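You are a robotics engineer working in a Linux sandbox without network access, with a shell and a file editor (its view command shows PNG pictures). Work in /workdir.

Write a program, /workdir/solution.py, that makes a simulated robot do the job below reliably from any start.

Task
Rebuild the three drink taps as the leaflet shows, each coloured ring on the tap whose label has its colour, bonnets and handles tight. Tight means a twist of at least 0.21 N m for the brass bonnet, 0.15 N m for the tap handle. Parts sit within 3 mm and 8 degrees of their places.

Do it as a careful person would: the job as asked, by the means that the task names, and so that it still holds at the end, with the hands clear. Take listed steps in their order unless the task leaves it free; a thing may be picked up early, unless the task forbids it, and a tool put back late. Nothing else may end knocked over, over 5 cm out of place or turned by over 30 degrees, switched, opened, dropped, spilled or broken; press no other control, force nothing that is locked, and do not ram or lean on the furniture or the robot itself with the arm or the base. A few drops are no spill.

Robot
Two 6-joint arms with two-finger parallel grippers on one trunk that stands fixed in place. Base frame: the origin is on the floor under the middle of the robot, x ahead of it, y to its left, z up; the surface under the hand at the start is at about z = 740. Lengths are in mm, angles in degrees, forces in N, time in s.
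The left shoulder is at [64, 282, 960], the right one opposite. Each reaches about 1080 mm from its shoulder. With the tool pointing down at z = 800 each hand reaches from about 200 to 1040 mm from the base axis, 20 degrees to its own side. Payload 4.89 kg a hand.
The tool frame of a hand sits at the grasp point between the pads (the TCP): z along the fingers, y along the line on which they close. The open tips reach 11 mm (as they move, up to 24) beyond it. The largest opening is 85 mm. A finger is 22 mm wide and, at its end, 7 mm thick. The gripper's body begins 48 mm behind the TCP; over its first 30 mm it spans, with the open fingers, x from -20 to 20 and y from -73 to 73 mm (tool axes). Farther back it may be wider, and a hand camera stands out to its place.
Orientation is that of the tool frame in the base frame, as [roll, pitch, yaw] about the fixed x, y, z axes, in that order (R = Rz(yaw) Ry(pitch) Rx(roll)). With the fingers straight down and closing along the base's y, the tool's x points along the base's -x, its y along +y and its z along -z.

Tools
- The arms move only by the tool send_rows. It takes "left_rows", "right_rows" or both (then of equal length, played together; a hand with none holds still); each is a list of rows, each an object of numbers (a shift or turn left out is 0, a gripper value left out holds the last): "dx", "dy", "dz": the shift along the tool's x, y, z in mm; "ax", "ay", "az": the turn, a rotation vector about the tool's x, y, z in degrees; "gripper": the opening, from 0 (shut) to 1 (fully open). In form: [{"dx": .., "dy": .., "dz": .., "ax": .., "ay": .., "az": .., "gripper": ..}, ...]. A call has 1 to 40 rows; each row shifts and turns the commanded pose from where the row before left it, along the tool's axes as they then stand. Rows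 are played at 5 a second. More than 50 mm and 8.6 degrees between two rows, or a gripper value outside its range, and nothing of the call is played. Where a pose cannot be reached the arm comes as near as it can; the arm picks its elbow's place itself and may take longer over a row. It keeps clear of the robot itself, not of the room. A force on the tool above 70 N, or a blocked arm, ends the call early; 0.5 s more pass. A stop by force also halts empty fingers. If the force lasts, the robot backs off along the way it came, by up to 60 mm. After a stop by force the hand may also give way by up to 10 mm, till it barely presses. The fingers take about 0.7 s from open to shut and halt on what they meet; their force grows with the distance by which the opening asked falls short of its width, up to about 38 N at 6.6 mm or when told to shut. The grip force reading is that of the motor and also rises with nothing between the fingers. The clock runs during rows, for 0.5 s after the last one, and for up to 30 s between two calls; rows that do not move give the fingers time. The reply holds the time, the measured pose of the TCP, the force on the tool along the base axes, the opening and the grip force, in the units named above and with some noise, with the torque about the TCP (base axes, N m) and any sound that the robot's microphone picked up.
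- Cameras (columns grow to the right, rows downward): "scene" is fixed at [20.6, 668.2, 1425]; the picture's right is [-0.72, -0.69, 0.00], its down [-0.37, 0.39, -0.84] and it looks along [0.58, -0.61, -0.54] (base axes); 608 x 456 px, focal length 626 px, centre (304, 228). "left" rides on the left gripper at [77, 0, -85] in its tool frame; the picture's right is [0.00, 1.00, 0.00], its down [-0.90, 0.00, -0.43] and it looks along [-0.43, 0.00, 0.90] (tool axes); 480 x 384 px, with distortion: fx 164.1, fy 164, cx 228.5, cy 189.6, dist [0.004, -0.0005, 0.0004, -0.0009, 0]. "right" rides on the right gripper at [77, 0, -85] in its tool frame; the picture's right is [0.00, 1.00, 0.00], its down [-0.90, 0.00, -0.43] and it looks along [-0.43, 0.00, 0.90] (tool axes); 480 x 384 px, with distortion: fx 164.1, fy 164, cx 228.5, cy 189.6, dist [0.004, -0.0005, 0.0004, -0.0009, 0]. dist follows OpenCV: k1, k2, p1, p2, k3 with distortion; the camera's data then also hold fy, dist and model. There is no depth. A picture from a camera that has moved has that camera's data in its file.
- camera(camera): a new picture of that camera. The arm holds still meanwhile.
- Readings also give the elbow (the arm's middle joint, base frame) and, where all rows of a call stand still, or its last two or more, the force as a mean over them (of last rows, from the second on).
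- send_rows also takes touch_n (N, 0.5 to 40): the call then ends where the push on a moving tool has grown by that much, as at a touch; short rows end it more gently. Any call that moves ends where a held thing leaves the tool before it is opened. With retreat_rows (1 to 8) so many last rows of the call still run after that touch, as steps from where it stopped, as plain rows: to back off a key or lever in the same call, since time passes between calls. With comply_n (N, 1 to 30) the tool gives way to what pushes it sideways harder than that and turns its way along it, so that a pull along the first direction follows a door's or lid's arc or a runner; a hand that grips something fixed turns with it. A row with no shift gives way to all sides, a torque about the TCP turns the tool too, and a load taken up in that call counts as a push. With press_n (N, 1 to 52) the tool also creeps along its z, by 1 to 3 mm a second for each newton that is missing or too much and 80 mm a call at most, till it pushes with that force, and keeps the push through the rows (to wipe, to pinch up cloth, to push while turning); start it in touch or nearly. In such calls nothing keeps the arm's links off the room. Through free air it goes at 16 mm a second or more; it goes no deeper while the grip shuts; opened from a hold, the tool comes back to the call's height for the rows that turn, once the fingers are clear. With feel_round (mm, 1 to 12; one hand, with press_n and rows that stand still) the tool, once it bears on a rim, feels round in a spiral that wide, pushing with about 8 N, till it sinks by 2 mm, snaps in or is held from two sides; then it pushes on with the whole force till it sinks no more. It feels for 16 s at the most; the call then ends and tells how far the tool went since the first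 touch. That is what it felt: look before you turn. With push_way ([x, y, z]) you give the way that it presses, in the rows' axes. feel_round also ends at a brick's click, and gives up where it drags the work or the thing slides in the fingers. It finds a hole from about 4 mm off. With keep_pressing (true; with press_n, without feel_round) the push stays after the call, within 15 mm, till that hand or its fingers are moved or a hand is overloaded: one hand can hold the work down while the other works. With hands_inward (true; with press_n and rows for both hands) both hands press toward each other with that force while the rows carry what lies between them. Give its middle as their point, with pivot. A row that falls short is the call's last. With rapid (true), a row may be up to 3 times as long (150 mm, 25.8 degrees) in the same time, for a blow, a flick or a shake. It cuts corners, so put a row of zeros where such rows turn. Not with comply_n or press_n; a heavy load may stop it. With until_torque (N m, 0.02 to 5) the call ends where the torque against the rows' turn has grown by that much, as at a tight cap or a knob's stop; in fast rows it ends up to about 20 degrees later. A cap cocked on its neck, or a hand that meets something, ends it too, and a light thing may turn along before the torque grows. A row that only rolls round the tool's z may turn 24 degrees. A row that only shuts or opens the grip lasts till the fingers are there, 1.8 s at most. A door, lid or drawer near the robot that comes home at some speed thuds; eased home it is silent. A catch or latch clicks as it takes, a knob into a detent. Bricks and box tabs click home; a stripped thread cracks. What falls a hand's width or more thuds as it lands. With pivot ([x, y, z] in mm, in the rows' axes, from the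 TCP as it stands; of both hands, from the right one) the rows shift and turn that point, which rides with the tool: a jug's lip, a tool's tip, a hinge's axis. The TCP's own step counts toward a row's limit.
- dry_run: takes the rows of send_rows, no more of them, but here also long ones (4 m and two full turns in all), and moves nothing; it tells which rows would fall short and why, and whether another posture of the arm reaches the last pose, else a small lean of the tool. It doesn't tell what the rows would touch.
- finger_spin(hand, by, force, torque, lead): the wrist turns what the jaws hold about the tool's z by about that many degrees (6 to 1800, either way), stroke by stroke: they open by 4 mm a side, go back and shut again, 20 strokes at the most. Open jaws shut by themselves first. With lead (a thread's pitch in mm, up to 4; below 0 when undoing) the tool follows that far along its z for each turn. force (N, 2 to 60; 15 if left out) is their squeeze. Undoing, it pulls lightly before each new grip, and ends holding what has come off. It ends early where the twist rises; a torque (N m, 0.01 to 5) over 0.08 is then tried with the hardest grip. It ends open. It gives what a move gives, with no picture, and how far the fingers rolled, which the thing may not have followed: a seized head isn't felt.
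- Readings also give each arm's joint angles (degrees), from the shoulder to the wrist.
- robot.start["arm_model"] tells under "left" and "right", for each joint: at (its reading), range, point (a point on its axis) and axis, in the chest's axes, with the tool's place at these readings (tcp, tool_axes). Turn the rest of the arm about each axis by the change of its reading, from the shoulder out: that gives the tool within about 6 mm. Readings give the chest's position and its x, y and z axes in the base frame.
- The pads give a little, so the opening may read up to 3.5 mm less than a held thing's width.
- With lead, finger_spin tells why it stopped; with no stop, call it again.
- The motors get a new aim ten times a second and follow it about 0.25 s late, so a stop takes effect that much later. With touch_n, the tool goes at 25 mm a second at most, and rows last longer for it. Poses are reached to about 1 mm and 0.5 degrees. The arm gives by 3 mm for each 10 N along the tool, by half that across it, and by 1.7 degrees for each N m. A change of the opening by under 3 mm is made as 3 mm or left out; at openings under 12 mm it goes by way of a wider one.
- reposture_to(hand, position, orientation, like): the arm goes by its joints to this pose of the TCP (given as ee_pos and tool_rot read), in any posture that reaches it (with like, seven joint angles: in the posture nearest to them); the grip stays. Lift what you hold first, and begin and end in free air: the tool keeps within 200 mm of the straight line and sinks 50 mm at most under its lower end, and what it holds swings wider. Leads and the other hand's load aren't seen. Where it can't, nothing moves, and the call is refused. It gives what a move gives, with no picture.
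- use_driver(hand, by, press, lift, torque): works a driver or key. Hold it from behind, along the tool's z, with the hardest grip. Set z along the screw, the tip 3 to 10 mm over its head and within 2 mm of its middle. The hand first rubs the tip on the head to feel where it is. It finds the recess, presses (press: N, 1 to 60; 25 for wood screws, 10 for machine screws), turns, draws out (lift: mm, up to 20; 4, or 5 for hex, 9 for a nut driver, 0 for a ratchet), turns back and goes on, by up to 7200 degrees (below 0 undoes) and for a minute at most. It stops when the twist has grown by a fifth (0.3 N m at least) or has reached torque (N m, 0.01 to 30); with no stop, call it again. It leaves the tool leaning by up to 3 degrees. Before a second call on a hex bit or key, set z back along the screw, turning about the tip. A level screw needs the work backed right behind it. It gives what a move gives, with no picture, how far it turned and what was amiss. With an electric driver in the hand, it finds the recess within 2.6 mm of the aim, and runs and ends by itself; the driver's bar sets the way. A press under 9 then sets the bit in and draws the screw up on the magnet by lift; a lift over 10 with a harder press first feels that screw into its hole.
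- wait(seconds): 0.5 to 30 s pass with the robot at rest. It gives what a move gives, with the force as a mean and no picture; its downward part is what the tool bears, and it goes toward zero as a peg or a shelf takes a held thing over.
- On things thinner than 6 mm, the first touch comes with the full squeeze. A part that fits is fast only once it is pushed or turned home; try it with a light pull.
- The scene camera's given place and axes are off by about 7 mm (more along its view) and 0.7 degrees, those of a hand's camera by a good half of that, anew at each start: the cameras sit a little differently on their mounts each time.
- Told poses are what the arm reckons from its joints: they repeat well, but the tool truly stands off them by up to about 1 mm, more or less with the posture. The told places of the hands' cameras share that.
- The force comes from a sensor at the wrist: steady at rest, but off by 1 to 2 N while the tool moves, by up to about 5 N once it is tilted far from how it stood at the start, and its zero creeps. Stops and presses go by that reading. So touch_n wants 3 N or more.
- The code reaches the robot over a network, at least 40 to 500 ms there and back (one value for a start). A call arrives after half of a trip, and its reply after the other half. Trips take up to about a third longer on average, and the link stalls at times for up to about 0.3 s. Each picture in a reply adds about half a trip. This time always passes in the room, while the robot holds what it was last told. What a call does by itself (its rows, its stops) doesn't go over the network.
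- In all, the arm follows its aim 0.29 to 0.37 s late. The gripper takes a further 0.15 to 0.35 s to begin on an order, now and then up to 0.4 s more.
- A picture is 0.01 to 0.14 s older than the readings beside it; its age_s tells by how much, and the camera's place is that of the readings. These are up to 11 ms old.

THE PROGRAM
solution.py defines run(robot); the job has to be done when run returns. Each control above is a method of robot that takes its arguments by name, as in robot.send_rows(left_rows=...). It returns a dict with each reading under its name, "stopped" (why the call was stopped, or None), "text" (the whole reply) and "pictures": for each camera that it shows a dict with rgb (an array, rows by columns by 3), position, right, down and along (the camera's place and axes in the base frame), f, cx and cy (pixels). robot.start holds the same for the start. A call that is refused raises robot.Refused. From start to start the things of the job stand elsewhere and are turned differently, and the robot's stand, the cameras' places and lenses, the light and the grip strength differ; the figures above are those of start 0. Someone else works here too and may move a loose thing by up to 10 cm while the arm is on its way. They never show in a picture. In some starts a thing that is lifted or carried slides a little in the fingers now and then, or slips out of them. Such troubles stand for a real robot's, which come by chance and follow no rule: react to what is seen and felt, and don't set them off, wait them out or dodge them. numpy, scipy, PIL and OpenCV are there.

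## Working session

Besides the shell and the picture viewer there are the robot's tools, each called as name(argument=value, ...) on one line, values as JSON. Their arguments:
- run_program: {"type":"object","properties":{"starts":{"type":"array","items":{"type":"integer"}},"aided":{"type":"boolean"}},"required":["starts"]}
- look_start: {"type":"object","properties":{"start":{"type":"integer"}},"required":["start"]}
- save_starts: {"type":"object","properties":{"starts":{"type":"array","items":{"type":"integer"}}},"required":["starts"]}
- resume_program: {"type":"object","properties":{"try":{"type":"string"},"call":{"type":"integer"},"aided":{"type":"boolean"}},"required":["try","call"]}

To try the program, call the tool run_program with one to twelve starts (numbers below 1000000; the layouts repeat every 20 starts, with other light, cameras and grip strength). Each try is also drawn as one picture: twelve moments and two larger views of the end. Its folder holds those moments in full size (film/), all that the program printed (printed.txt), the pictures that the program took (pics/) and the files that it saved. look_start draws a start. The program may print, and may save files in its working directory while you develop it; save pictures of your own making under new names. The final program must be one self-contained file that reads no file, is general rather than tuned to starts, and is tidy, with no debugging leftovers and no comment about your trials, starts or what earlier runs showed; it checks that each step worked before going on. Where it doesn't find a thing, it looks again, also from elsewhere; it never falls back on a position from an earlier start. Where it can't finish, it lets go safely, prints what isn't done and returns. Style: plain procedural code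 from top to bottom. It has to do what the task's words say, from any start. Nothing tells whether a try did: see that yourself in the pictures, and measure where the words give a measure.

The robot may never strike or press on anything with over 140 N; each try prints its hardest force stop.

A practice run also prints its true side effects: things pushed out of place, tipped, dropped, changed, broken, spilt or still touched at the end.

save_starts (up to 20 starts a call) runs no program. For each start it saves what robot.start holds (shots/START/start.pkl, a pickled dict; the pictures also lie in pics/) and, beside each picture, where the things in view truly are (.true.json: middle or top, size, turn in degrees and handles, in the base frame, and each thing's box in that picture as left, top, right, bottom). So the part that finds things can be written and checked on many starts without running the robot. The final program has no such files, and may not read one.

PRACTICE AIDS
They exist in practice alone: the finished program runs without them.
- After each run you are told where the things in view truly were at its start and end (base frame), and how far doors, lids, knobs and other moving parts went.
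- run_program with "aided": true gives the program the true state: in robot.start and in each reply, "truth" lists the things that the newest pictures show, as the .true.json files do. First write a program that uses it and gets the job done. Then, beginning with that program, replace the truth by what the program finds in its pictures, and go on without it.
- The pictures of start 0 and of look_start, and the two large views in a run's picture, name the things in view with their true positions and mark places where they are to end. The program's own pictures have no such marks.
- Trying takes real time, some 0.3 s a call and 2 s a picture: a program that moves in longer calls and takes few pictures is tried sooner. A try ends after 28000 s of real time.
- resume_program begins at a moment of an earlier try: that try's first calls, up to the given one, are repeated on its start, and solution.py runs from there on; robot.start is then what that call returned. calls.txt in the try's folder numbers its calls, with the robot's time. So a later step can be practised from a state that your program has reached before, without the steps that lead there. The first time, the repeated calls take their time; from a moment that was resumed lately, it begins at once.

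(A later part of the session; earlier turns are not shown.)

run_program(starts=[101,102,104,106,108,110,111,112,113,116,118,119], aided=true)

```text
start 101: the program ran to its end; ended at 113 s after 73 calls; force stops 0; side effects: none; picture: runs/019_start101/film.png
truly, at the start (base frame, mm): tap head middle [584.0, 62.0, 796.0], turned -13.0 degrees; tap lever middle [675.0, 244.0, 777.0], turned -74.0 degrees; nylon bush middle [823.0, 7.0, 744.0], turned 172.0 degrees; blue ring middle [594.0, -376.0, 747.0], turned -20.0 degrees; tap lever middle [732.0, 261.0, 777.0], turned -74.0 degrees; nylon bush middle [771.0, -279.0, 744.0], turned 47.0 degrees; red ring middle [557.0, -227.0, 747.0], turned -128.0 degrees; tap lever middle [790.0, 278.0, 777.0], turned -74.0 degrees; nylon bush middle [717.0, -239.0, 744.0], turned 24.0 degrees; yellow ring middle [584.0, -110.0, 747.0], turned 57.0 degrees; brass bonnet middle [501.0, -303.0, 750.0], turned -174.0 degrees; tap handle middle [658.0, 302.0, 810.0], turned 106.0 degrees; brass bonnet middle [721.0, -102.0, 750.0], turned 36.0 degrees; tap handle middle [716.0, 319.0, 810.0], turned 106.0 degrees; brass bonnet middle [805.0, -87.0, 750.0], turned 65.0 degrees; tap handle middle [773.0, 335.0, 810.0], turned 106.0 degrees
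truly, at the end (base frame, mm): tap head middle [584.0, 62.0, 796.0], turned -13.0 degrees; tap lever middle [675.0, 244.0, 777.0], turned -74.0 degrees; nylon bush middle [823.0, 7.0, 744.0], turned 172.0 degrees; blue ring middle [594.0, -376.0, 747.0], turned -20.0 degrees; tap lever middle [732.0, 261.0, 777.0], turned -74.0 degrees; nylon bush middle [771.0, -279.0, 744.0], turned 47.0 degrees; red ring middle [557.0, -227.0, 747.0], turned -128.0 degrees; tap lever middle [790.0, 278.0, 777.0], turned -74.0 degrees; nylon bush middle [717.0, -239.0, 744.0], turned 24.0 degrees; yellow ring middle [584.0, -110.0, 747.0], turned 57.0 degrees; brass bonnet middle [501.0, -303.0, 750.0], turned -174.0 degrees; brass bonnet middle [721.0, -102.0, 750.0], turned 36.0 degrees; brass bonnet middle [805.0, -87.0, 750.0], turned 65.0 degrees; tap handle middle [773.0, 335.0, 810.0], turned 106.0 degrees; tap leaflet middle [970.0, -97.0, 873.0], turned -91.0 degrees; drying rack middle [724.0, 290.0, 758.0], turned -74.0 degrees
9 112.5

start 102: the program ran to its end; ended at 121 s after 80 calls; force stops 0; side effects: none; picture: runs/019_start102/film.png
truly, at the start (base frame, mm): tap head middle [635.0, -20.0, 796.0], turned -78.0 degrees; tap lever middle [622.0, 333.0, 777.0], turned -122.0 degrees; nylon bush middle [473.0, 204.0, 744.0], turned -179.0 degrees; blue ring middle [479.0, 29.0, 747.0], turned 59.0 degrees; tap lever middle [673.0, 301.0, 777.0], turned -122.0 degrees; nylon bush middle [701.0, -319.0, 744.0], turned -59.0 degrees; red ring middle [523.0, -288.0, 747.0], turned 30.0 degrees; tap lever middle [724.0, 268.0, 777.0], turned -122.0 degrees; nylon bush middle [631.0, -258.0, 744.0], turned -102.0 degrees; yellow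 ring middle [736.0, -217.0, 747.0], turned 78.0 degrees; brass bonnet middle [377.0, -8.0, 750.0], turned -176.0 degrees; tap handle middle [655.0, 383.0, 810.0], turned 58.0 degrees; brass bonnet middle [478.0, -129.0, 750.0], turned 6.0 degrees; tap handle middle [705.0, 351.0, 810.0], turned 58.0 degrees; brass bonnet middle [379.0, -89.0, 750.0], turned 178.0 degrees; tap leaflet middle [881.0, -148.0, 873.0], turned -90.0 degrees
truly, at the end (base frame, mm): tap head middle [635.0, -20.0, 796.0], turned -78.0 degrees; tap lever middle [622.0, 333.0, 777.0], turned -122.0 degrees; nylon bush middle [473.0, 204.0, 744.0], turned -179.0 degrees; blue ring middle [479.0, 29.0, 747.0], turned 59.0 degrees; tap lever middle [673.0, 301.0, 777.0], turned -122.0 degrees; nylon bush middle [701.0, -319.0, 744.0], turned -59.0 degrees; red ring middle [523.0, -288.0, 747.0], turned 30.0 degrees; tap lever middle [724.0, 268.0, 777.0], turned -122.0 degrees; nylon bush middle [631.0, -258.0, 744.0], turned -102.0 degrees; yellow ring middle [736.0, -217.0, 747.0], turned 78.0 degrees; brass bonnet middle [377.0, -8.0, 750.0], turned -176.0 degrees; tap handle middle [655.0, 383.0, 810.0], turned 58.0 degrees; brass bonnet middle [478.0, -129.0, 750.0], turned 6.0 degrees; tap handle middle [705.0, 351.0, 810.0], turned 58.0 degrees; brass bonnet middle [379.0, -89.0, 750.0], turned 178.0 degrees; tap handle middle [756.0, 319.0, 810.0], turned 58.0 degrees
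9 120.6

start 104: the program ran to its end; ended at 129 s after 82 calls; force stops 0; side effects: none; picture: runs/019_start104/film.png
truly, at the start (base frame, mm): tap head middle [591.0, 27.0, 796.0], turned 79.0 degrees; tap lever middle [479.0, 277.0, 777.0], turned -112.0 degrees; nylon bush middle [447.0, 123.0, 744.0], turned -179.0 degrees; blue ring middle [639.0, -165.0, 747.0], turned 17.0 degrees; tap lever middle [534.0, 255.0, 777.0], turned -112.0 degrees; nylon bush middle [584.0, -257.0, 744.0], turned 81.0 degrees; red ring middle [431.0, -109.0, 747.0], turned -113.0 degrees; tap lever middle [590.0, 232.0, 777.0], turned -112.0 degrees; nylon bush middle [799.0, 73.0, 744.0], turned 88.0 degrees; yellow ring middle [701.0, -166.0, 747.0], turned 2.0 degrees; brass bonnet middle [360.0, -143.0, 750.0], turned 81.0 degrees; tap handle middle [501.0, 333.0, 810.0], turned 68.0 degrees; brass bonnet middle [519.0, -228.0, 750.0], turned 150.0 degrees; tap handle middle [557.0, 310.0, 810.0], turned 68.0 degrees; brass bonnet middle [522.0, -287.0, 750.0], turned 151.0 degrees; tap handle middle [613.0, 288.0, 810.0], turned 68.0 degrees
truly, at the end (base frame, mm): tap head middle [591.0, 27.0, 796.0], turned 79.0 degrees; blue ring middle [639.0, -165.0, 747.0], turned 17.0 degrees; nylon bush middle [584.0, -257.0, 744.0], turned 81.0 degrees; red ring middle [431.0, -109.0, 747.0], turned -113.0 degrees; nylon bush middle [799.0, 73.0, 744.0], turned 88.0 degrees; yellow ring middle [701.0, -166.0, 747.0], turned 2.0 degrees; brass bonnet middle [360.0, -143.0, 750.0], turned 81.0 degrees; brass bonnet middle [519.0, -228.0, 750.0], turned 150.0 degrees; tap handle middle [557.0, 310.0, 810.0], turned 68.0 degrees; brass bonnet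 middle [522.0, -287.0, 750.0], turned 151.0 degrees; tap handle middle [613.0, 288.0, 810.0], turned 68.0 degrees; tap leaflet middle [869.0, -168.0, 873.0], turned -87.0 degrees
survey (520, 30, 1030) 0 [-1.6  1.2  0.7] None
9 128.9

start 106: the program ran to its end; ended at 129 s after 78 calls; force stops 0; side effects: none; picture: runs/019_start106/film.png
truly, at the start (base frame, mm): tap head middle [647.0, -12.0, 796.0], turned -103.0 degrees; tap lever middle [562.0, 228.0, 777.0], turned -69.0 degrees; nylon bush middle [734.0, -216.0, 744.0], turned 95.0 degrees; blue ring middle [471.0, -268.0, 747.0], turned 113.0 degrees; tap lever middle [619.0, 250.0, 777.0], turned -69.0 degrees; nylon bush middle [389.0, -158.0, 744.0], turned -107.0 degrees; red ring middle [480.0, -73.0, 747.0], turned 61.0 degrees; tap lever middle [675.0, 271.0, 777.0], turned -69.0 degrees; nylon bush middle [451.0, -149.0, 744.0], turned 68.0 degrees; yellow ring middle [369.0, -99.0, 747.0], turned -131.0 degrees; brass bonnet middle [648.0, -307.0, 750.0], turned 37.0 degrees; tap handle middle [541.0, 285.0, 810.0], turned 111.0 degrees; brass bonnet middle [665.0, -396.0, 750.0], turned 110.0 degrees; tap handle middle [597.0, 306.0, 810.0], turned 111.0 degrees; brass bonnet middle [556.0, -296.0, 750.0], turned -68.0 degrees; tap handle middle [653.0, 327.0, 810.0], turned 111.0 degrees
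truly, at the end (base frame, mm): tap head middle [647.0, -12.0, 796.0], turned -103.0 degrees; tap lever middle [562.0, 228.0, 777.0], turned -69.0 degrees; nylon bush middle [734.0, -216.0, 744.0], turned 95.0 degrees; blue ring middle [471.0, -268.0, 747.0], turned 113.0 degrees; tap lever middle [619.0, 250.0, 777.0], turned -69.0 degrees; nylon bush middle [389.0, -158.0, 744.0], turned -107.0 degrees; red ring middle [480.0, -73.0, 747.0], turned 61.0 degrees; tap lever middle [675.0, 271.0, 777.0], turned -69.0 degrees; nylon bush middle [451.0, -149.0, 744.0], turned 68.0 degrees; yellow ring middle [369.0, -99.0, 747.0], turned -131.0 degrees; brass bonnet middle [648.0, -307.0, 750.0], turned 37.0 degrees; tap handle middle [541.0, 285.0, 810.0], turned 111.0 degrees; brass bonnet middle [665.0, -396.0, 750.0], turned 110.0 degrees; tap handle middle [597.0, 306.0, 810.0], turned 111.0 degrees; brass bonnet middle [556.0, -296.0, 750.0], turned -68.0 degrees; tap handle middle [653.0, 327.0, 810.0], turned 111.0 degrees
park (300, -690, 1100) -70 [-0.6 -0.2 -2.5] None
9 129.1

start 108: the program ran to its end; ended at 154 s after 83 calls; force stops 0; side effects: none; picture: runs/019_start108/film.png
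truly, at the start (base frame, mm): tap head middle [531.0, 35.0, 796.0], turned 12.0 degrees; tap lever middle [530.0, 274.0, 777.0], turned -115.0 degrees; nylon bush middle [715.0, -246.0, 744.0], turned -43.0 degrees; blue ring middle [533.0, -114.0, 747.0], turned 23.0 degrees; tap lever middle [585.0, 248.0, 777.0], turned -115.0 degrees; nylon bush middle [634.0, -253.0, 744.0], turned -90.0 degrees; red ring middle [641.0, -116.0, 747.0], turned -79.0 degrees; tap lever middle [639.0, 223.0, 777.0], turned -115.0 degrees; nylon bush middle [581.0, -153.0, 744.0], turned 118.0 degrees; yellow ring middle [613.0, -207.0, 747.0], turned -42.0 degrees; brass bonnet middle [488.0, -309.0, 750.0], turned -121.0 degrees; tap handle middle [556.0, 328.0, 810.0], turned 65.0 degrees; brass bonnet middle [650.0, -423.0, 750.0], turned 155.0 degrees; tap handle middle [610.0, 303.0, 810.0], turned 65.0 degrees; brass bonnet middle [434.0, -192.0, 750.0], turned 27.0 degrees; tap handle middle [664.0, 277.0, 810.0], turned 65.0 degrees
truly, at the end (base frame, mm): tap head middle [531.0, 35.0, 796.0], turned 12.0 degrees; tap lever middle [530.0, 274.0, 777.0], turned -115.0 degrees; nylon bush middle [715.0, -246.0, 744.0], turned -43.0 degrees; blue ring middle [533.0, -114.0, 747.0], turned 23.0 degrees; tap lever middle [585.0, 248.0, 777.0], turned -115.0 degrees; nylon bush middle [634.0, -253.0, 744.0], turned -90.0 degrees; red ring middle [641.0, -116.0, 747.0], turned -79.0 degrees; tap lever middle [639.0, 223.0, 777.0], turned -115.0 degrees; nylon bush middle [581.0, -153.0, 744.0], turned 118.0 degrees; yellow ring middle [613.0, -207.0, 747.0], turned -42.0 degrees; brass bonnet middle [488.0, -309.0, 750.0], turned -121.0 degrees; tap handle middle [556.0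, 328.0, 810.0], turned 65.0 degrees; brass bonnet middle [650.0, -423.0, 750.0], turned 155.0 degrees; tap handle middle [610.0, 303.0, 810.0], turned 65.0 degrees; brass bonnet middle [434.0, -192.0, 750.0], turned 27.0 degrees; tap handle middle [664.0, 277.0, 810.0], turned 65.0 degrees
survey (520, 30, 1030) 0 [-1.6  1.3  0.3] None
9 153.8

start 110: the program ran to its end; ended at 146 s after 85 calls; force stops 0; side effects: none; picture: runs/019_start110/film.png
truly, at the start (base frame, mm): tap head middle [670.0, 90.0, 796.0], turned -90.0 degrees; tap lever middle [664.0, 285.0, 777.0], turned -86.0 degrees; nylon bush middle [677.0, -97.0, 744.0], turned 70.0 degrees; blue ring middle [602.0, -319.0, 747.0], turned 172.0 degrees; tap lever middle [724.0, 289.0, 777.0], turned -86.0 degrees; nylon bush middle [795.0, 187.0, 744.0], turned -19.0 degrees; red ring middle [545.0, -92.0, 747.0], turned 33.0 degrees; tap lever middle [784.0, 293.0, 777.0], turned -86.0 degrees; nylon bush middle [476.0, 33.0, 744.0], turned -161.0 degrees; yellow ring middle [450.0, 80.0, 747.0], turned -107.0 degrees; brass bonnet middle [538.0, -293.0, 750.0], turned 75.0 degrees; tap handle middle [660.0, 345.0, 810.0], turned 94.0 degrees; brass bonnet middle [561.0, -205.0, 750.0], turned 61.0 degrees; tap handle middle [720.0, 349.0, 810.0], turned 94.0 degrees; brass bonnet middle [720.0, -190.0, 750.0], turned -93.0 degrees; tap handle middle [780.0, 353.0, 810.0], turned 94.0 degrees
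truly, at the end (base frame, mm): tap head middle [670.0, 90.0, 796.0], turned -90.0 degrees; tap lever middle [664.0, 285.0, 777.0], turned -86.0 degrees; blue ring middle [602.0, -319.0, 747.0], turned 172.0 degrees; tap lever middle [724.0, 289.0, 777.0], turned -86.0 degrees; nylon bush middle [795.0, 187.0, 744.0], turned -19.0 degrees; red ring middle [545.0, -92.0, 747.0], turned 33.0 degrees; tap lever middle [784.0, 293.0, 777.0], turned -86.0 degrees; nylon bush middle [476.0, 33.0, 744.0], turned -161.0 degrees; yellow ring middle [450.0, 80.0, 747.0], turned -107.0 degrees; brass bonnet middle [538.0, -293.0, 750.0], turned 75.0 degrees; tap handle middle [660.0, 345.0, 810.0], turned 94.0 degrees; brass bonnet middle [561.0, -205.0, 750.0], turned 61.0 degrees; tap handle middle [720.0, 349.0, 810.0], turned 94.0 degrees; brass bonnet middle [720.0, -190.0, 750.0], turned -93.0 degrees; tap handle middle [780.0, 353.0, 810.0], turned 94.0 degrees; tap leaflet middle [921.0, -93.0, 873.0], turned -92.0 degrees
hover (538.0, -293.0, 930) 0 [-2.2 -0.6 -0.1] None
9 145.5

start 111: the program ran to its end; ended at 139 s after 81 calls; force stops 0; side effects: none; picture: runs/019_start111/film.png
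truly, at the start (base frame, mm): tap head middle [733.0, 110.0, 796.0], turned -100.0 degrees; tap lever middle [617.0, 321.0, 777.0], turned -59.0 degrees; nylon bush middle [568.0, 230.0, 744.0], turned 70.0 degrees; blue ring middle [648.0, -146.0, 747.0], turned 60.0 degrees; tap lever middle [668.0, 353.0, 777.0], turned -59.0 degrees; nylon bush middle [702.0, -163.0, 744.0], turned 166.0 degrees; red ring middle [655.0, -202.0, 747.0], turned 133.0 degrees; tap lever middle [719.0, 384.0, 777.0], turned -59.0 degrees; nylon bush middle [529.0, -187.0, 744.0], turned 47.0 degrees; yellow ring middle [580.0, 10.0, 747.0], turned 114.0 degrees; brass bonnet middle [800.0, -89.0, 750.0], turned 113.0 degrees; tap handle middle [585.0, 372.0, 810.0], turned 121.0 degrees; brass bonnet middle [804.0, -246.0, 750.0], turned -109.0 degrees; tap handle middle [636.0, 404.0, 810.0], turned 121.0 degrees; brass bonnet middle [524.0, 29.0, 750.0], turned 34.0 degrees; tap handle middle [688.0, 435.0, 810.0], turned 121.0 degrees
truly, at the end (base frame, mm): tap head middle [733.0, 110.0, 796.0], turned -100.0 degrees; tap lever middle [617.0, 321.0, 777.0], turned -59.0 degrees; nylon bush middle [568.0, 230.0, 744.0], turned 70.0 degrees; blue ring middle [648.0, -146.0, 747.0], turned 60.0 degrees; tap lever middle [668.0, 353.0, 777.0], turned -59.0 degrees; nylon bush middle [702.0, -163.0, 744.0], turned 166.0 degrees; red ring middle [655.0, -202.0, 747.0], turned 133.0 degrees; tap lever middle [719.0, 384.0, 777.0], turned -59.0 degrees; nylon bush middle [529.0, -187.0, 744.0], turned 47.0 degrees; yellow ring middle [580.0, 10.0, 747.0], turned 114.0 degrees; brass bonnet middle [800.0, -89.0, 750.0], turned 113.0 degrees; brass bonnet middle [804.0, -246.0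, 750.0], turned -109.0 degrees; tap handle middle [636.0, 404.0, 810.0], turned 121.0 degrees; brass bonnet middle [524.0, 29.0, 750.0], turned 34.0 degrees; tap handle middle [688.0, 435.0, 810.0], turned 121.0 degrees; drying rack middle [652.0, 378.0, 758.0], turned -59.0 degrees
park (300, -690, 1100) -70 [-1.9  1.9  0.5] None
9 138.7

start 112: the program ran to its end; ended at 135 s after 85 calls; force stops 0; side effects: none; picture: runs/019_start112/film.png
truly, at the start (base frame, mm): tap head middle [516.0, 8.0, 796.0], turned 168.0 degrees; tap lever middle [606.0, 255.0, 777.0], turned -56.0 degrees; nylon bush middle [716.0, -104.0, 744.0], turned 148.0 degrees; blue ring middle [394.0, -269.0, 747.0], turned 23.0 degrees; tap lever middle [656.0, 289.0, 777.0], turned -56.0 degrees; nylon bush middle [445.0, -223.0, 744.0], turned 57.0 degrees; red ring middle [736.0, -38.0, 747.0], turned -167.0 degrees; tap lever middle [705.0, 323.0, 777.0], turned -56.0 degrees; nylon bush middle [708.0, 129.0, 744.0], turned 96.0 degrees; yellow ring middle [663.0, -196.0, 747.0], turned 162.0 degrees; brass bonnet middle [602.0, -221.0, 750.0], turned -174.0 degrees; tap handle middle [573.0, 305.0, 810.0], turned 124.0 degrees; brass bonnet middle [671.0, -287.0, 750.0], turned -140.0 degrees; tap handle middle [622.0, 338.0, 810.0], turned 124.0 degrees; brass bonnet middle [468.0, -291.0, 750.0], turned -88.0 degrees; tap handle middle [672.0, 372.0, 810.0], turned 124.0 degrees
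truly, at the end (base frame, mm): tap head middle [516.0, 8.0, 796.0], turned 168.0 degrees; tap lever middle [606.0, 255.0, 777.0], turned -56.0 degrees; nylon bush middle [716.0, -104.0, 744.0], turned 148.0 degrees; blue ring middle [394.0, -269.0, 747.0], turned 23.0 degrees; tap lever middle [656.0, 289.0, 777.0], turned -56.0 degrees; nylon bush middle [445.0, -223.0, 744.0], turned 57.0 degrees; red ring middle [736.0, -38.0, 747.0], turned -167.0 degrees; tap lever middle [705.0, 323.0, 777.0], turned -56.0 degrees; nylon bush middle [708.0, 129.0, 744.0], turned 96.0 degrees; brass bonnet middle [602.0, -221.0, 750.0], turned -174.0 degrees; tap handle middle [573.0, 305.0, 810.0], turned 124.0 degrees; brass bonnet middle [671.0, -287.0, 750.0], turned -140.0 degrees; tap handle middle [622.0, 338.0, 810.0], turned 124.0 degrees; brass bonnet middle [468.0, -291.0, 750.0], turned -88.0 degrees; tap handle middle [672.0, 372.0, 810.0], turned 124.0 degrees; tap leaflet middle [873.0, -124.0, 873.0], turned -92.0 degrees
9 134.6

start 113: the program ran to its end; ended at 108 s after 71 calls; force stops 0; side effects: none; picture: runs/019_start113/film.png
truly, at the start (base frame, mm): tap head middle [768.0, 44.0, 796.0], turned -87.0 degrees; tap lever middle [612.0, 252.0, 777.0], turned -71.0 degrees; nylon bush middle [631.0, -1.0, 744.0], turned -14.0 degrees; blue ring middle [698.0, -175.0, 747.0], turned 66.0 degrees; tap lever middle [669.0, 271.0, 777.0], turned -71.0 degrees; nylon bush middle [497.0, -57.0, 744.0], turned 16.0 degrees; red ring middle [475.0, -168.0, 747.0], turned -68.0 degrees; tap lever middle [726.0, 290.0, 777.0], turned -71.0 degrees; nylon bush middle [829.0, -284.0, 744.0], turned 96.0 degrees; yellow ring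 middle [642.0, -348.0, 747.0], turned 175.0 degrees; brass bonnet middle [679.0, -296.0, 750.0], turned 66.0 degrees; tap handle middle [593.0, 309.0, 810.0], turned 109.0 degrees; brass bonnet middle [776.0, -181.0, 750.0], turned -144.0 degrees; tap handle middle [650.0, 328.0, 810.0], turned 109.0 degrees; brass bonnet middle [753.0, -286.0, 750.0], turned 166.0 degrees; tap handle middle [706.0, 347.0, 810.0], turned 109.0 degrees
truly, at the end (base frame, mm): tap head middle [768.0, 44.0, 796.0], turned -87.0 degrees; tap lever middle [612.0, 252.0, 777.0], turned -71.0 degrees; nylon bush middle [631.0, -1.0, 744.0], turned -14.0 degrees; blue ring middle [698.0, -175.0, 747.0], turned 66.0 degrees; tap lever middle [669.0, 271.0, 777.0], turned -71.0 degrees; nylon bush middle [497.0, -57.0, 744.0], turned 16.0 degrees; red ring middle [475.0, -168.0, 747.0], turned -68.0 degrees; tap lever middle [726.0, 290.0, 777.0], turned -71.0 degrees; nylon bush middle [829.0, -284.0, 744.0], turned 96.0 degrees; yellow ring middle [642.0, -348.0, 747.0], turned 175.0 degrees; brass bonnet middle [679.0, -296.0, 750.0], turned 66.0 degrees; tap handle middle [593.0, 309.0, 810.0], turned 109.0 degrees; brass bonnet middle [776.0, -181.0, 750.0], turned -144.0 degrees; tap handle middle [650.0, 328.0, 810.0], turned 109.0 degrees; brass bonnet middle [753.0, -286.0, 750.0], turned 166.0 degrees; tap handle middle [706.0, 347.0, 810.0], turned 109.0 degrees
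9 108.0

start 116: the program ran to its end; ended at 100 s after 70 calls; force stops 0; side effects: none; picture: runs/019_start116/film.png
truly, at the start (base frame, mm): tap head middle [686.0, 33.0, 796.0], turned -104.0 degrees; tap lever middle [582.0, 245.0, 777.0], turned -61.0 degrees; nylon bush middle [644.0, -228.0, 744.0], turned 99.0 degrees; blue ring middle [722.0, -170.0, 747.0], turned 22.0 degrees; tap lever middle [634.0, 274.0, 777.0], turned -61.0 degrees; nylon bush middle [839.0, -16.0, 744.0], turned 84.0 degrees; red ring middle [797.0, -162.0, 747.0], turned -44.0 degrees; tap lever middle [686.0, 304.0, 777.0], turned -61.0 degrees; nylon bush middle [564.0, -213.0, 744.0], turned 177.0 degrees; yellow ring middle [528.0, -145.0, 747.0], turned -92.0 degrees; brass bonnet middle [542.0, -12.0, 750.0], turned 179.0 degrees; tap handle middle [552.0, 297.0, 810.0], turned 119.0 degrees; brass bonnet middle [729.0, -237.0, 750.0], turned -25.0 degrees; tap handle middle [604.0, 326.0, 810.0], turned 119.0 degrees; brass bonnet middle [592.0, -163.0, 750.0], turned 90.0 degrees; tap handle middle [657.0, 356.0, 810.0], turned 119.0 degrees
truly, at the end (base frame, mm): tap head middle [686.0, 33.0, 796.0], turned -104.0 degrees; tap lever middle [582.0, 245.0, 777.0], turned -61.0 degrees; nylon bush middle [644.0, -228.0, 744.0], turned 99.0 degrees; blue ring middle [722.0, -170.0, 747.0], turned 22.0 degrees; tap lever middle [634.0, 274.0, 777.0], turned -61.0 degrees; red ring middle [797.0, -162.0, 747.0], turned -44.0 degrees; tap lever middle [686.0, 304.0, 777.0], turned -61.0 degrees; nylon bush middle [564.0, -213.0, 744.0], turned 177.0 degrees; yellow ring middle [528.0, -145.0, 747.0], turned -92.0 degrees; brass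 bonnet middle [542.0, -12.0, 750.0], turned 179.0 degrees; tap handle middle [552.0, 297.0, 810.0], turned 119.0 degrees; brass bonnet middle [729.0, -237.0, 750.0], turned -25.0 degrees; tap handle middle [604.0, 326.0, 810.0], turned 119.0 degrees; brass bonnet middle [592.0, -163.0, 750.0], turned 90.0 degrees; tap handle middle [657.0, 356.0, 810.0], turned 119.0 degrees; tap leaflet middle [970.0, -57.0, 873.0], turned -92.0 degrees
9 99.3

start 118: the program ran to its end; ended at 122 s after 82 calls; force stops 0; side effects: none; picture: runs/019_start118/film.png
truly, at the start (base frame, mm): tap head middle [621.0, 74.0, 796.0], turned -87.0 degrees; tap lever middle [592.0, 345.0, 777.0], turned -68.0 degrees; nylon bush middle [751.0, -269.0, 744.0], turned 47.0 degrees; blue ring middle [742.0, -89.0, 747.0], turned -42.0 degrees; tap lever middle [648.0, 368.0, 777.0], turned -68.0 degrees; nylon bush middle [421.0, -128.0, 744.0], turned -101.0 degrees; red ring middle [472.0, 42.0, 747.0], turned -129.0 degrees; tap lever middle [703.0, 391.0, 777.0], turned -68.0 degrees; nylon bush middle [669.0, -298.0, 744.0], turned 82.0 degrees; yellow ring middle [452.0, -283.0, 747.0], turned 138.0 degrees; brass bonnet middle [544.0, -143.0, 750.0], turned -116.0 degrees; tap handle middle [570.0, 401.0, 810.0], turned 112.0 degrees; brass bonnet middle [470.0, -67.0, 750.0], turned -31.0 degrees; tap handle middle [625.0, 423.0, 810.0], turned 112.0 degrees; brass bonnet middle [385.0, 121.0, 750.0], turned 60.0 degrees; tap handle middle [680.0, 446.0, 810.0], turned 112.0 degrees
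truly, at the end (base frame, mm): tap head middle [621.0, 74.0, 796.0], turned -87.0 degrees; tap lever middle [592.0, 345.0, 777.0], turned -68.0 degrees; nylon bush middle [751.0, -269.0, 744.0], turned 47.0 degrees; blue ring middle [742.0, -89.0, 747.0], turned -42.0 degrees; tap lever middle [648.0, 368.0, 777.0], turned -68.0 degrees; nylon bush middle [421.0, -128.0, 744.0], turned -101.0 degrees; red ring middle [472.0, 42.0, 747.0], turned -129.0 degrees; tap lever middle [703.0, 391.0, 777.0], turned -68.0 degrees; nylon bush middle [669.0, -298.0, 744.0], turned 82.0 degrees; yellow ring middle [452.0, -283.0, 747.0], turned 138.0 degrees; brass bonnet middle [544.0, -143.0, 750.0], turned -116.0 degrees; tap handle middle [570.0, 401.0, 810.0], turned 112.0 degrees; brass bonnet middle [470.0, -67.0, 750.0], turned -31.0 degrees; tap handle middle [625.0, 423.0, 810.0], turned 112.0 degrees; brass bonnet middle [385.0, 121.0, 750.0], turned 60.0 degrees; tap handle middle [680.0, 446.0, 810.0], turned 112.0 degrees
park (300, -690, 1100) -70 [-2.1  1.4 -0.8] None
9 122.3

start 119: the program ran to its end; ended at 120 s after 79 calls; force stops 0; side effects: none; picture: runs/019_start119/film.png
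truly, at the start (base frame, mm): tap head middle [645.0, 147.0, 796.0], turned -93.0 degrees; tap lever middle [596.0, 366.0, 777.0], turned -72.0 degrees; nylon bush middle [596.0, -175.0, 744.0], turned 97.0 degrees; blue ring middle [765.0, 12.0, 747.0], turned -12.0 degrees; tap lever middle [653.0, 385.0, 777.0], turned -72.0 degrees; nylon bush middle [701.0, -59.0, 744.0], turned -36.0 degrees; red ring middle [696.0, -123.0, 747.0], turned 45.0 degrees; tap lever middle [710.0, 403.0, 777.0], turned -72.0 degrees; nylon bush middle [521.0, 47.0, 744.0], turned 79.0 degrees; yellow ring middle [536.0, -179.0, 747.0], turned -24.0 degrees; brass bonnet middle [697.0, -241.0, 750.0], turned -54.0 degrees; tap handle middle [577.0, 424.0, 810.0], turned 108.0 degrees; brass bonnet middle [552.0, -67.0, 750.0], turned 176.0 degrees; tap handle middle [634.0, 442.0, 810.0], turned 108.0 degrees; brass bonnet middle [504.0, 199.0, 750.0], turned -177.0 degrees; tap handle middle [692.0, 460.0, 810.0], turned 108.0 degrees
truly, at the end (base frame, mm): tap head middle [645.0, 147.0, 796.0], turned -93.0 degrees; tap lever middle [596.0, 366.0, 777.0], turned -72.0 degrees; nylon bush middle [596.0, -175.0, 744.0], turned 97.0 degrees; blue ring middle [765.0, 12.0, 747.0], turned -12.0 degrees; tap lever middle [653.0, 385.0, 777.0], turned -72.0 degrees; nylon bush middle [701.0, -59.0, 744.0], turned -36.0 degrees; red ring middle [696.0, -123.0, 747.0], turned 45.0 degrees; tap lever middle [710.0, 403.0, 777.0], turned -72.0 degrees; nylon bush middle [521.0, 47.0, 744.0], turned 79.0 degrees; yellow ring middle [490.0, -130.0, 747.0], turned -31.0 degrees; brass bonnet middle [697.0, -241.0, 750.0], turned -54.0 degrees; tap handle middle [577.0, 424.0, 810.0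], turned 108.0 degrees; brass bonnet middle [552.0, -67.0, 750.0], turned 176.0 degrees; tap handle middle [634.0, 442.0, 810.0], turned 108.0 degrees; brass bonnet middle [504.0, 199.0, 750.0], turned -177.0 degrees; tap handle middle [692.0, 460.0, 810.0], turned 108.0 degrees
10 120.1
```

```bash
cd /workdir; ls runs | tail -3
```

```text
019_start116
019_start118
019_start119
```

```bash
cd /workdir && ls && cat src/a_motion.py && cat dev/logwrap.py && cat dev/d1.py
```

```text
dev
pics
runs
shots
solution.py
src
start0
v
import itertools

import cv2
import numpy as np
from scipy.optimize import least_squares
from scipy.spatial.transform import Rotation as Rot

TABLE = 740.0
CAMERA_AT = np.array([76.87, 0.0, -85.0])
CAMERA_AXES = np.array([[0, -0.9028, -0.43], [1, 0, 0], [0, -0.43, 0.9028]])
WRIST_LIMIT = 170.0
PARK = {'left': (420, 520, 1100), 'right': (300, -690, 1100)}

io = {}
arms = {}


def turn_z(angle):
    return Rot.from_euler('z', angle, degrees=True)


def wrap(angle):
    return (angle + 180.0) % 360.0 - 180.0


def tool_rotation(yaw, lean=None):
    lean = Rot.identity() if lean is None else lean
    return turn_z(yaw) * lean * Rot.from_euler('y', 180, degrees=True)


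def heading(hand, p):
    """Azimuth of the arm's plane when the tool hangs straight down at p."""
    d = np.asarray(p[:2]) - arms[hand]['base']
    return np.degrees(np.arctan2(d[1], d[0]) + np.arcsin(np.clip(arms[hand]['aside'] / np.hypot(*d), -1, 1)))


def measured(hand):
    reply = io['reply']
    return np.array(reply[hand + '_ee_pos'], float), Rot.from_euler('xyz', reply[hand + '_tool_rot'], degrees=True)


def set_belief(hand, p, rotation):
    """Notes the commanded pose, with its yaw counted as the wrist joint stands."""
    joints = io['reply'][hand + '_joint angles']
    near = (joints[6] - joints[0]) * (1 if hand == 'left' else -1)
    flat = rotation * Rot.from_euler('y', 180, degrees=True)
    x, y, z, w = flat.as_quat()
    yaw = near + wrap(np.degrees(2 * np.arctan2(z, w)) - near)
    arms[hand].update(p=np.array(p, float), yaw=yaw, lean=turn_z(-yaw) * flat)


def begin(robot):
    io.update(robot=robot, reply=robot.start)
    for hand in ('left', 'right'):
        model = robot.start['arm_model'][hand]
        base = np.array(model['point'][0][:2])
        aside = -np.dot(np.array(model['tcp'][:2]) - base, model['axis'][1][:2])
        arms[hand] = dict(base=base, aside=aside, mount=np.zeros(6), offsets=[])
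        set_belief(hand, *measured(hand))


def send(hand, rows, **options):
    for i in range(0, len(rows), 40):
        io['reply'] = io['robot'].send_rows(**{hand + '_rows': rows[i:i + 40]}, **options)
        if io['reply']['stopped']:
            break
    return io['reply']


def reading(hand, name):
    return io['reply'][hand + '_' + name]


def move(hand, p, yaw=None, lean=None, opening=None, step=45.0, settle=False, **options):
    """Straight move of the TCP; returns why it was stopped, or None."""
    arm = arms[hand]
    p = np.array(p, float)
    lean = Rot.identity() if lean is None else lean
    yaw = arm['yaw'] if yaw is None else yaw
    middle = heading(hand, p)
    if abs(yaw - middle) > WRIST_LIMIT + 3:
        yaw = middle + np.clip(wrap(yaw - middle), -WRIST_LIMIT, WRIST_LIMIT)
    tip = (arm['lean'].inv() * lean).as_rotvec()
    angle = abs(yaw - arm['yaw']) + np.degrees(np.linalg.norm(tip))
    count = max(1, int(np.ceil(np.linalg.norm(p - arm['p']) / step)), int(np.ceil(angle / (8 if options else 18))))
    if angle / count > 8:
        options['rapid'] = True
    rows, before = [], tool_rotation(arm['yaw'], arm['lean'])
    for k in range(1, count + 1):
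        now = tool_rotation(arm['yaw'] + (yaw - arm['yaw']) * k / count, arm['lean'] * Rot.from_rotvec(tip * k / count))
        values = np.r_[before.inv().apply((p - arm['p']) / count), (before.inv() * now).as_rotvec(degrees=True)]
        rows.append(dict(zip(('dx', 'dy', 'dz', 'ax', 'ay', 'az'), map(float, values))))
        before = now
    if opening is not None:
        rows[0]['gripper'] = opening / 85.0
    stopped = send(hand, rows + [{}] * (3 if settle else 0), **options)['stopped']
    q, rotation = measured(hand)
    aim = tool_rotation(yaw, lean)
    if stopped and 'line' in stopped:
        along = (p - arm['p']) / np.linalg.norm(p - arm['p'])
        set_belief(hand, arm['p'] + along * np.dot(q - arm['p'], along), aim)
    elif stopped or np.linalg.norm(q - p) > 12:
        set_belief(hand, q, rotation)
    elif settle:
        set_belief(hand, p + 0.6 * (q - p), aim * Rot.from_rotvec(0.6 * (aim.inv() * rotation).as_rotvec()))
    else:
        set_belief(hand, p, aim)
    return stopped


def grip(hand, opening):
    send(hand, [{'gripper': opening / 85.0}])
    return reading(hand, 'width')


def picture(hand):
    """A picture of the hand's camera, its place given in the frame of the TCP readings."""
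    shot = io['robot'].camera(camera=hand)['pictures'][hand]
    axes = np.array([shot['right'], shot['down'], shot['along']]).T
    tcp = shot['position'] - axes @ CAMERA_AXES.T @ CAMERA_AT
    arms[hand]['offsets'].append(tcp - measured(hand)[0])
    offset = np.median(arms[hand]['offsets'], axis=0)
    return dict(shot, hand=hand, axes=axes, position=shot['position'] - offset, tcp=tcp - offset, tool=axes @ CAMERA_AXES.T)

import pickle
class Log:
    def __init__(s,robot):
        s.robot=robot; s.start=robot.start; s.Refused=robot.Refused; s.log=[('start',{},s.pack(robot.start))]; s.truth=robot.start.get('truth'); s.notes=[]
    def pack(s,r):
        r=dict(r); r.pop('text',None)
        if r.get('pictures'): r['pictures']={k:dict(v,rgb=cv2.imencode('.png',v['rgb'])[1]) for k,v in r['pictures'].items()}
        return r
    def __getattr__(s,n):
        f=getattr(s.robot,n)
        def g(**kw):
            r=f(**kw); s.log.append((n,kw,s.pack(r)))
            if r.get('truth'): s.truth=r['truth']
            return r
        return g
    def note(s,*a): s.log.append(('note',a,{}))
    def save(s):
        pickle.dump(s.log,open('log.pkl','wb'))
def run(robot):
    robot=Log(robot)
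    try: main(robot)
    finally: robot.save()
def main(robot):
    begin(robot); T={}
    def upd():
        for t in robot.truth: T[(t['name'],round(t['centre'][0]/8),round(t['centre'][1]/8))]=t
    upd()
    def look(tag,h,p,yaw=0,**k):
        s=move(h,p,yaw,settle=True,**k); robot.note(tag); picture(h); upd()
        e=measured(h)[0]-p
        if s or np.linalg.norm(e)>2: print(tag,p,yaw,e.round(1),s)
    def parts(): 
        P=[]
        for t in T.values():
            if t['centre'][2]<755 and all(np.hypot(*(np.array(t['centre'][:2])-q['centre'][:2]))>15 for q in P): P.append(t)
        return P
    far=lambda t: np.hypot(t['centre'][0]-60,t['centre'][1]-420)>860
    look('survey','left',(520,320,1030)); look('survey','left',(760,320,1030))
    move('left',PARK['left'],0)
    for p in ((520,-250,1030),(760,-250,1030),(820,-80,1030)): look('survey','right',p)
    for t in [t for t in parts() if far(t)][:2]:
        move('right',(*t['centre'][:2],930),0,opening=50); look('hover','right',(*t['centre'][:2],930)); look('hover','right',(*t['centre'][:2],930),-160)
    move('right',(*arms['right']['p'][:2],1030)); look('park','right',PARK['right'],-70)
    for p in ((520,30,1030),(800,80,1030)): look('survey','left',p)
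    h=[t for t in T.values() if 'head' in t['name']][0]
    tap=lambda k: (np.array(h['centre'])+turn_z(h['yaw']).apply([90*k,-19.3,0]))[:2]
    def Y(p,y): m=heading('left',p); return m+np.clip(wrap(y-m),-169,169)
    order=sorted((Y(tap(0),h['yaw']+90*k) for k in range(4)))
    move('left',(*tap(0),1030),order[0])
    for y in order: look('calib','left',(*tap(0),960),y)
    for k,y in ((1,order[3]),(0,order[2]),(-1,order[3]),(-1,order[1]),(0,order[0]),(1,order[1])): look('calib','left',(*tap(k),905),y)
    move('left',(*tap(1),960))
    lev=[t for t in T.values() if 'lever' in t['name']]; ry=lev[0]['yaw']
    c=np.mean([t['centre'][:2] for t in T.values() if 'lever' in t['name'] or 'handle' in t['name']],0)
    for y in (ry+180,ry+90,ry):
        d=turn_z(y).apply([77,0,0])[:2]; look('rack','left',(*(c+d),960),Y(c+d,y))
    look('lever','left',(*lev[0]['centre'][:2],880),Y(c,ry+180),opening=30)
    move('left',(*lev[0]['centre'][:2],930))
    for t in [t for t in parts() if not far(t)]:
        look('hover','left',(*t['centre'][:2],930),0,opening=50)
        if abs(turn_z(-h['yaw']).apply(np.array(t['centre'])-h['centre'])[:2]/[245,180]).max()>1 and t['centre'][0]<740:
            look('near','left',(*t['centre'][:2],825)); move('left',(*t['centre'][:2],930))
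    print(len(parts()),io['reply']['time_s'])
```

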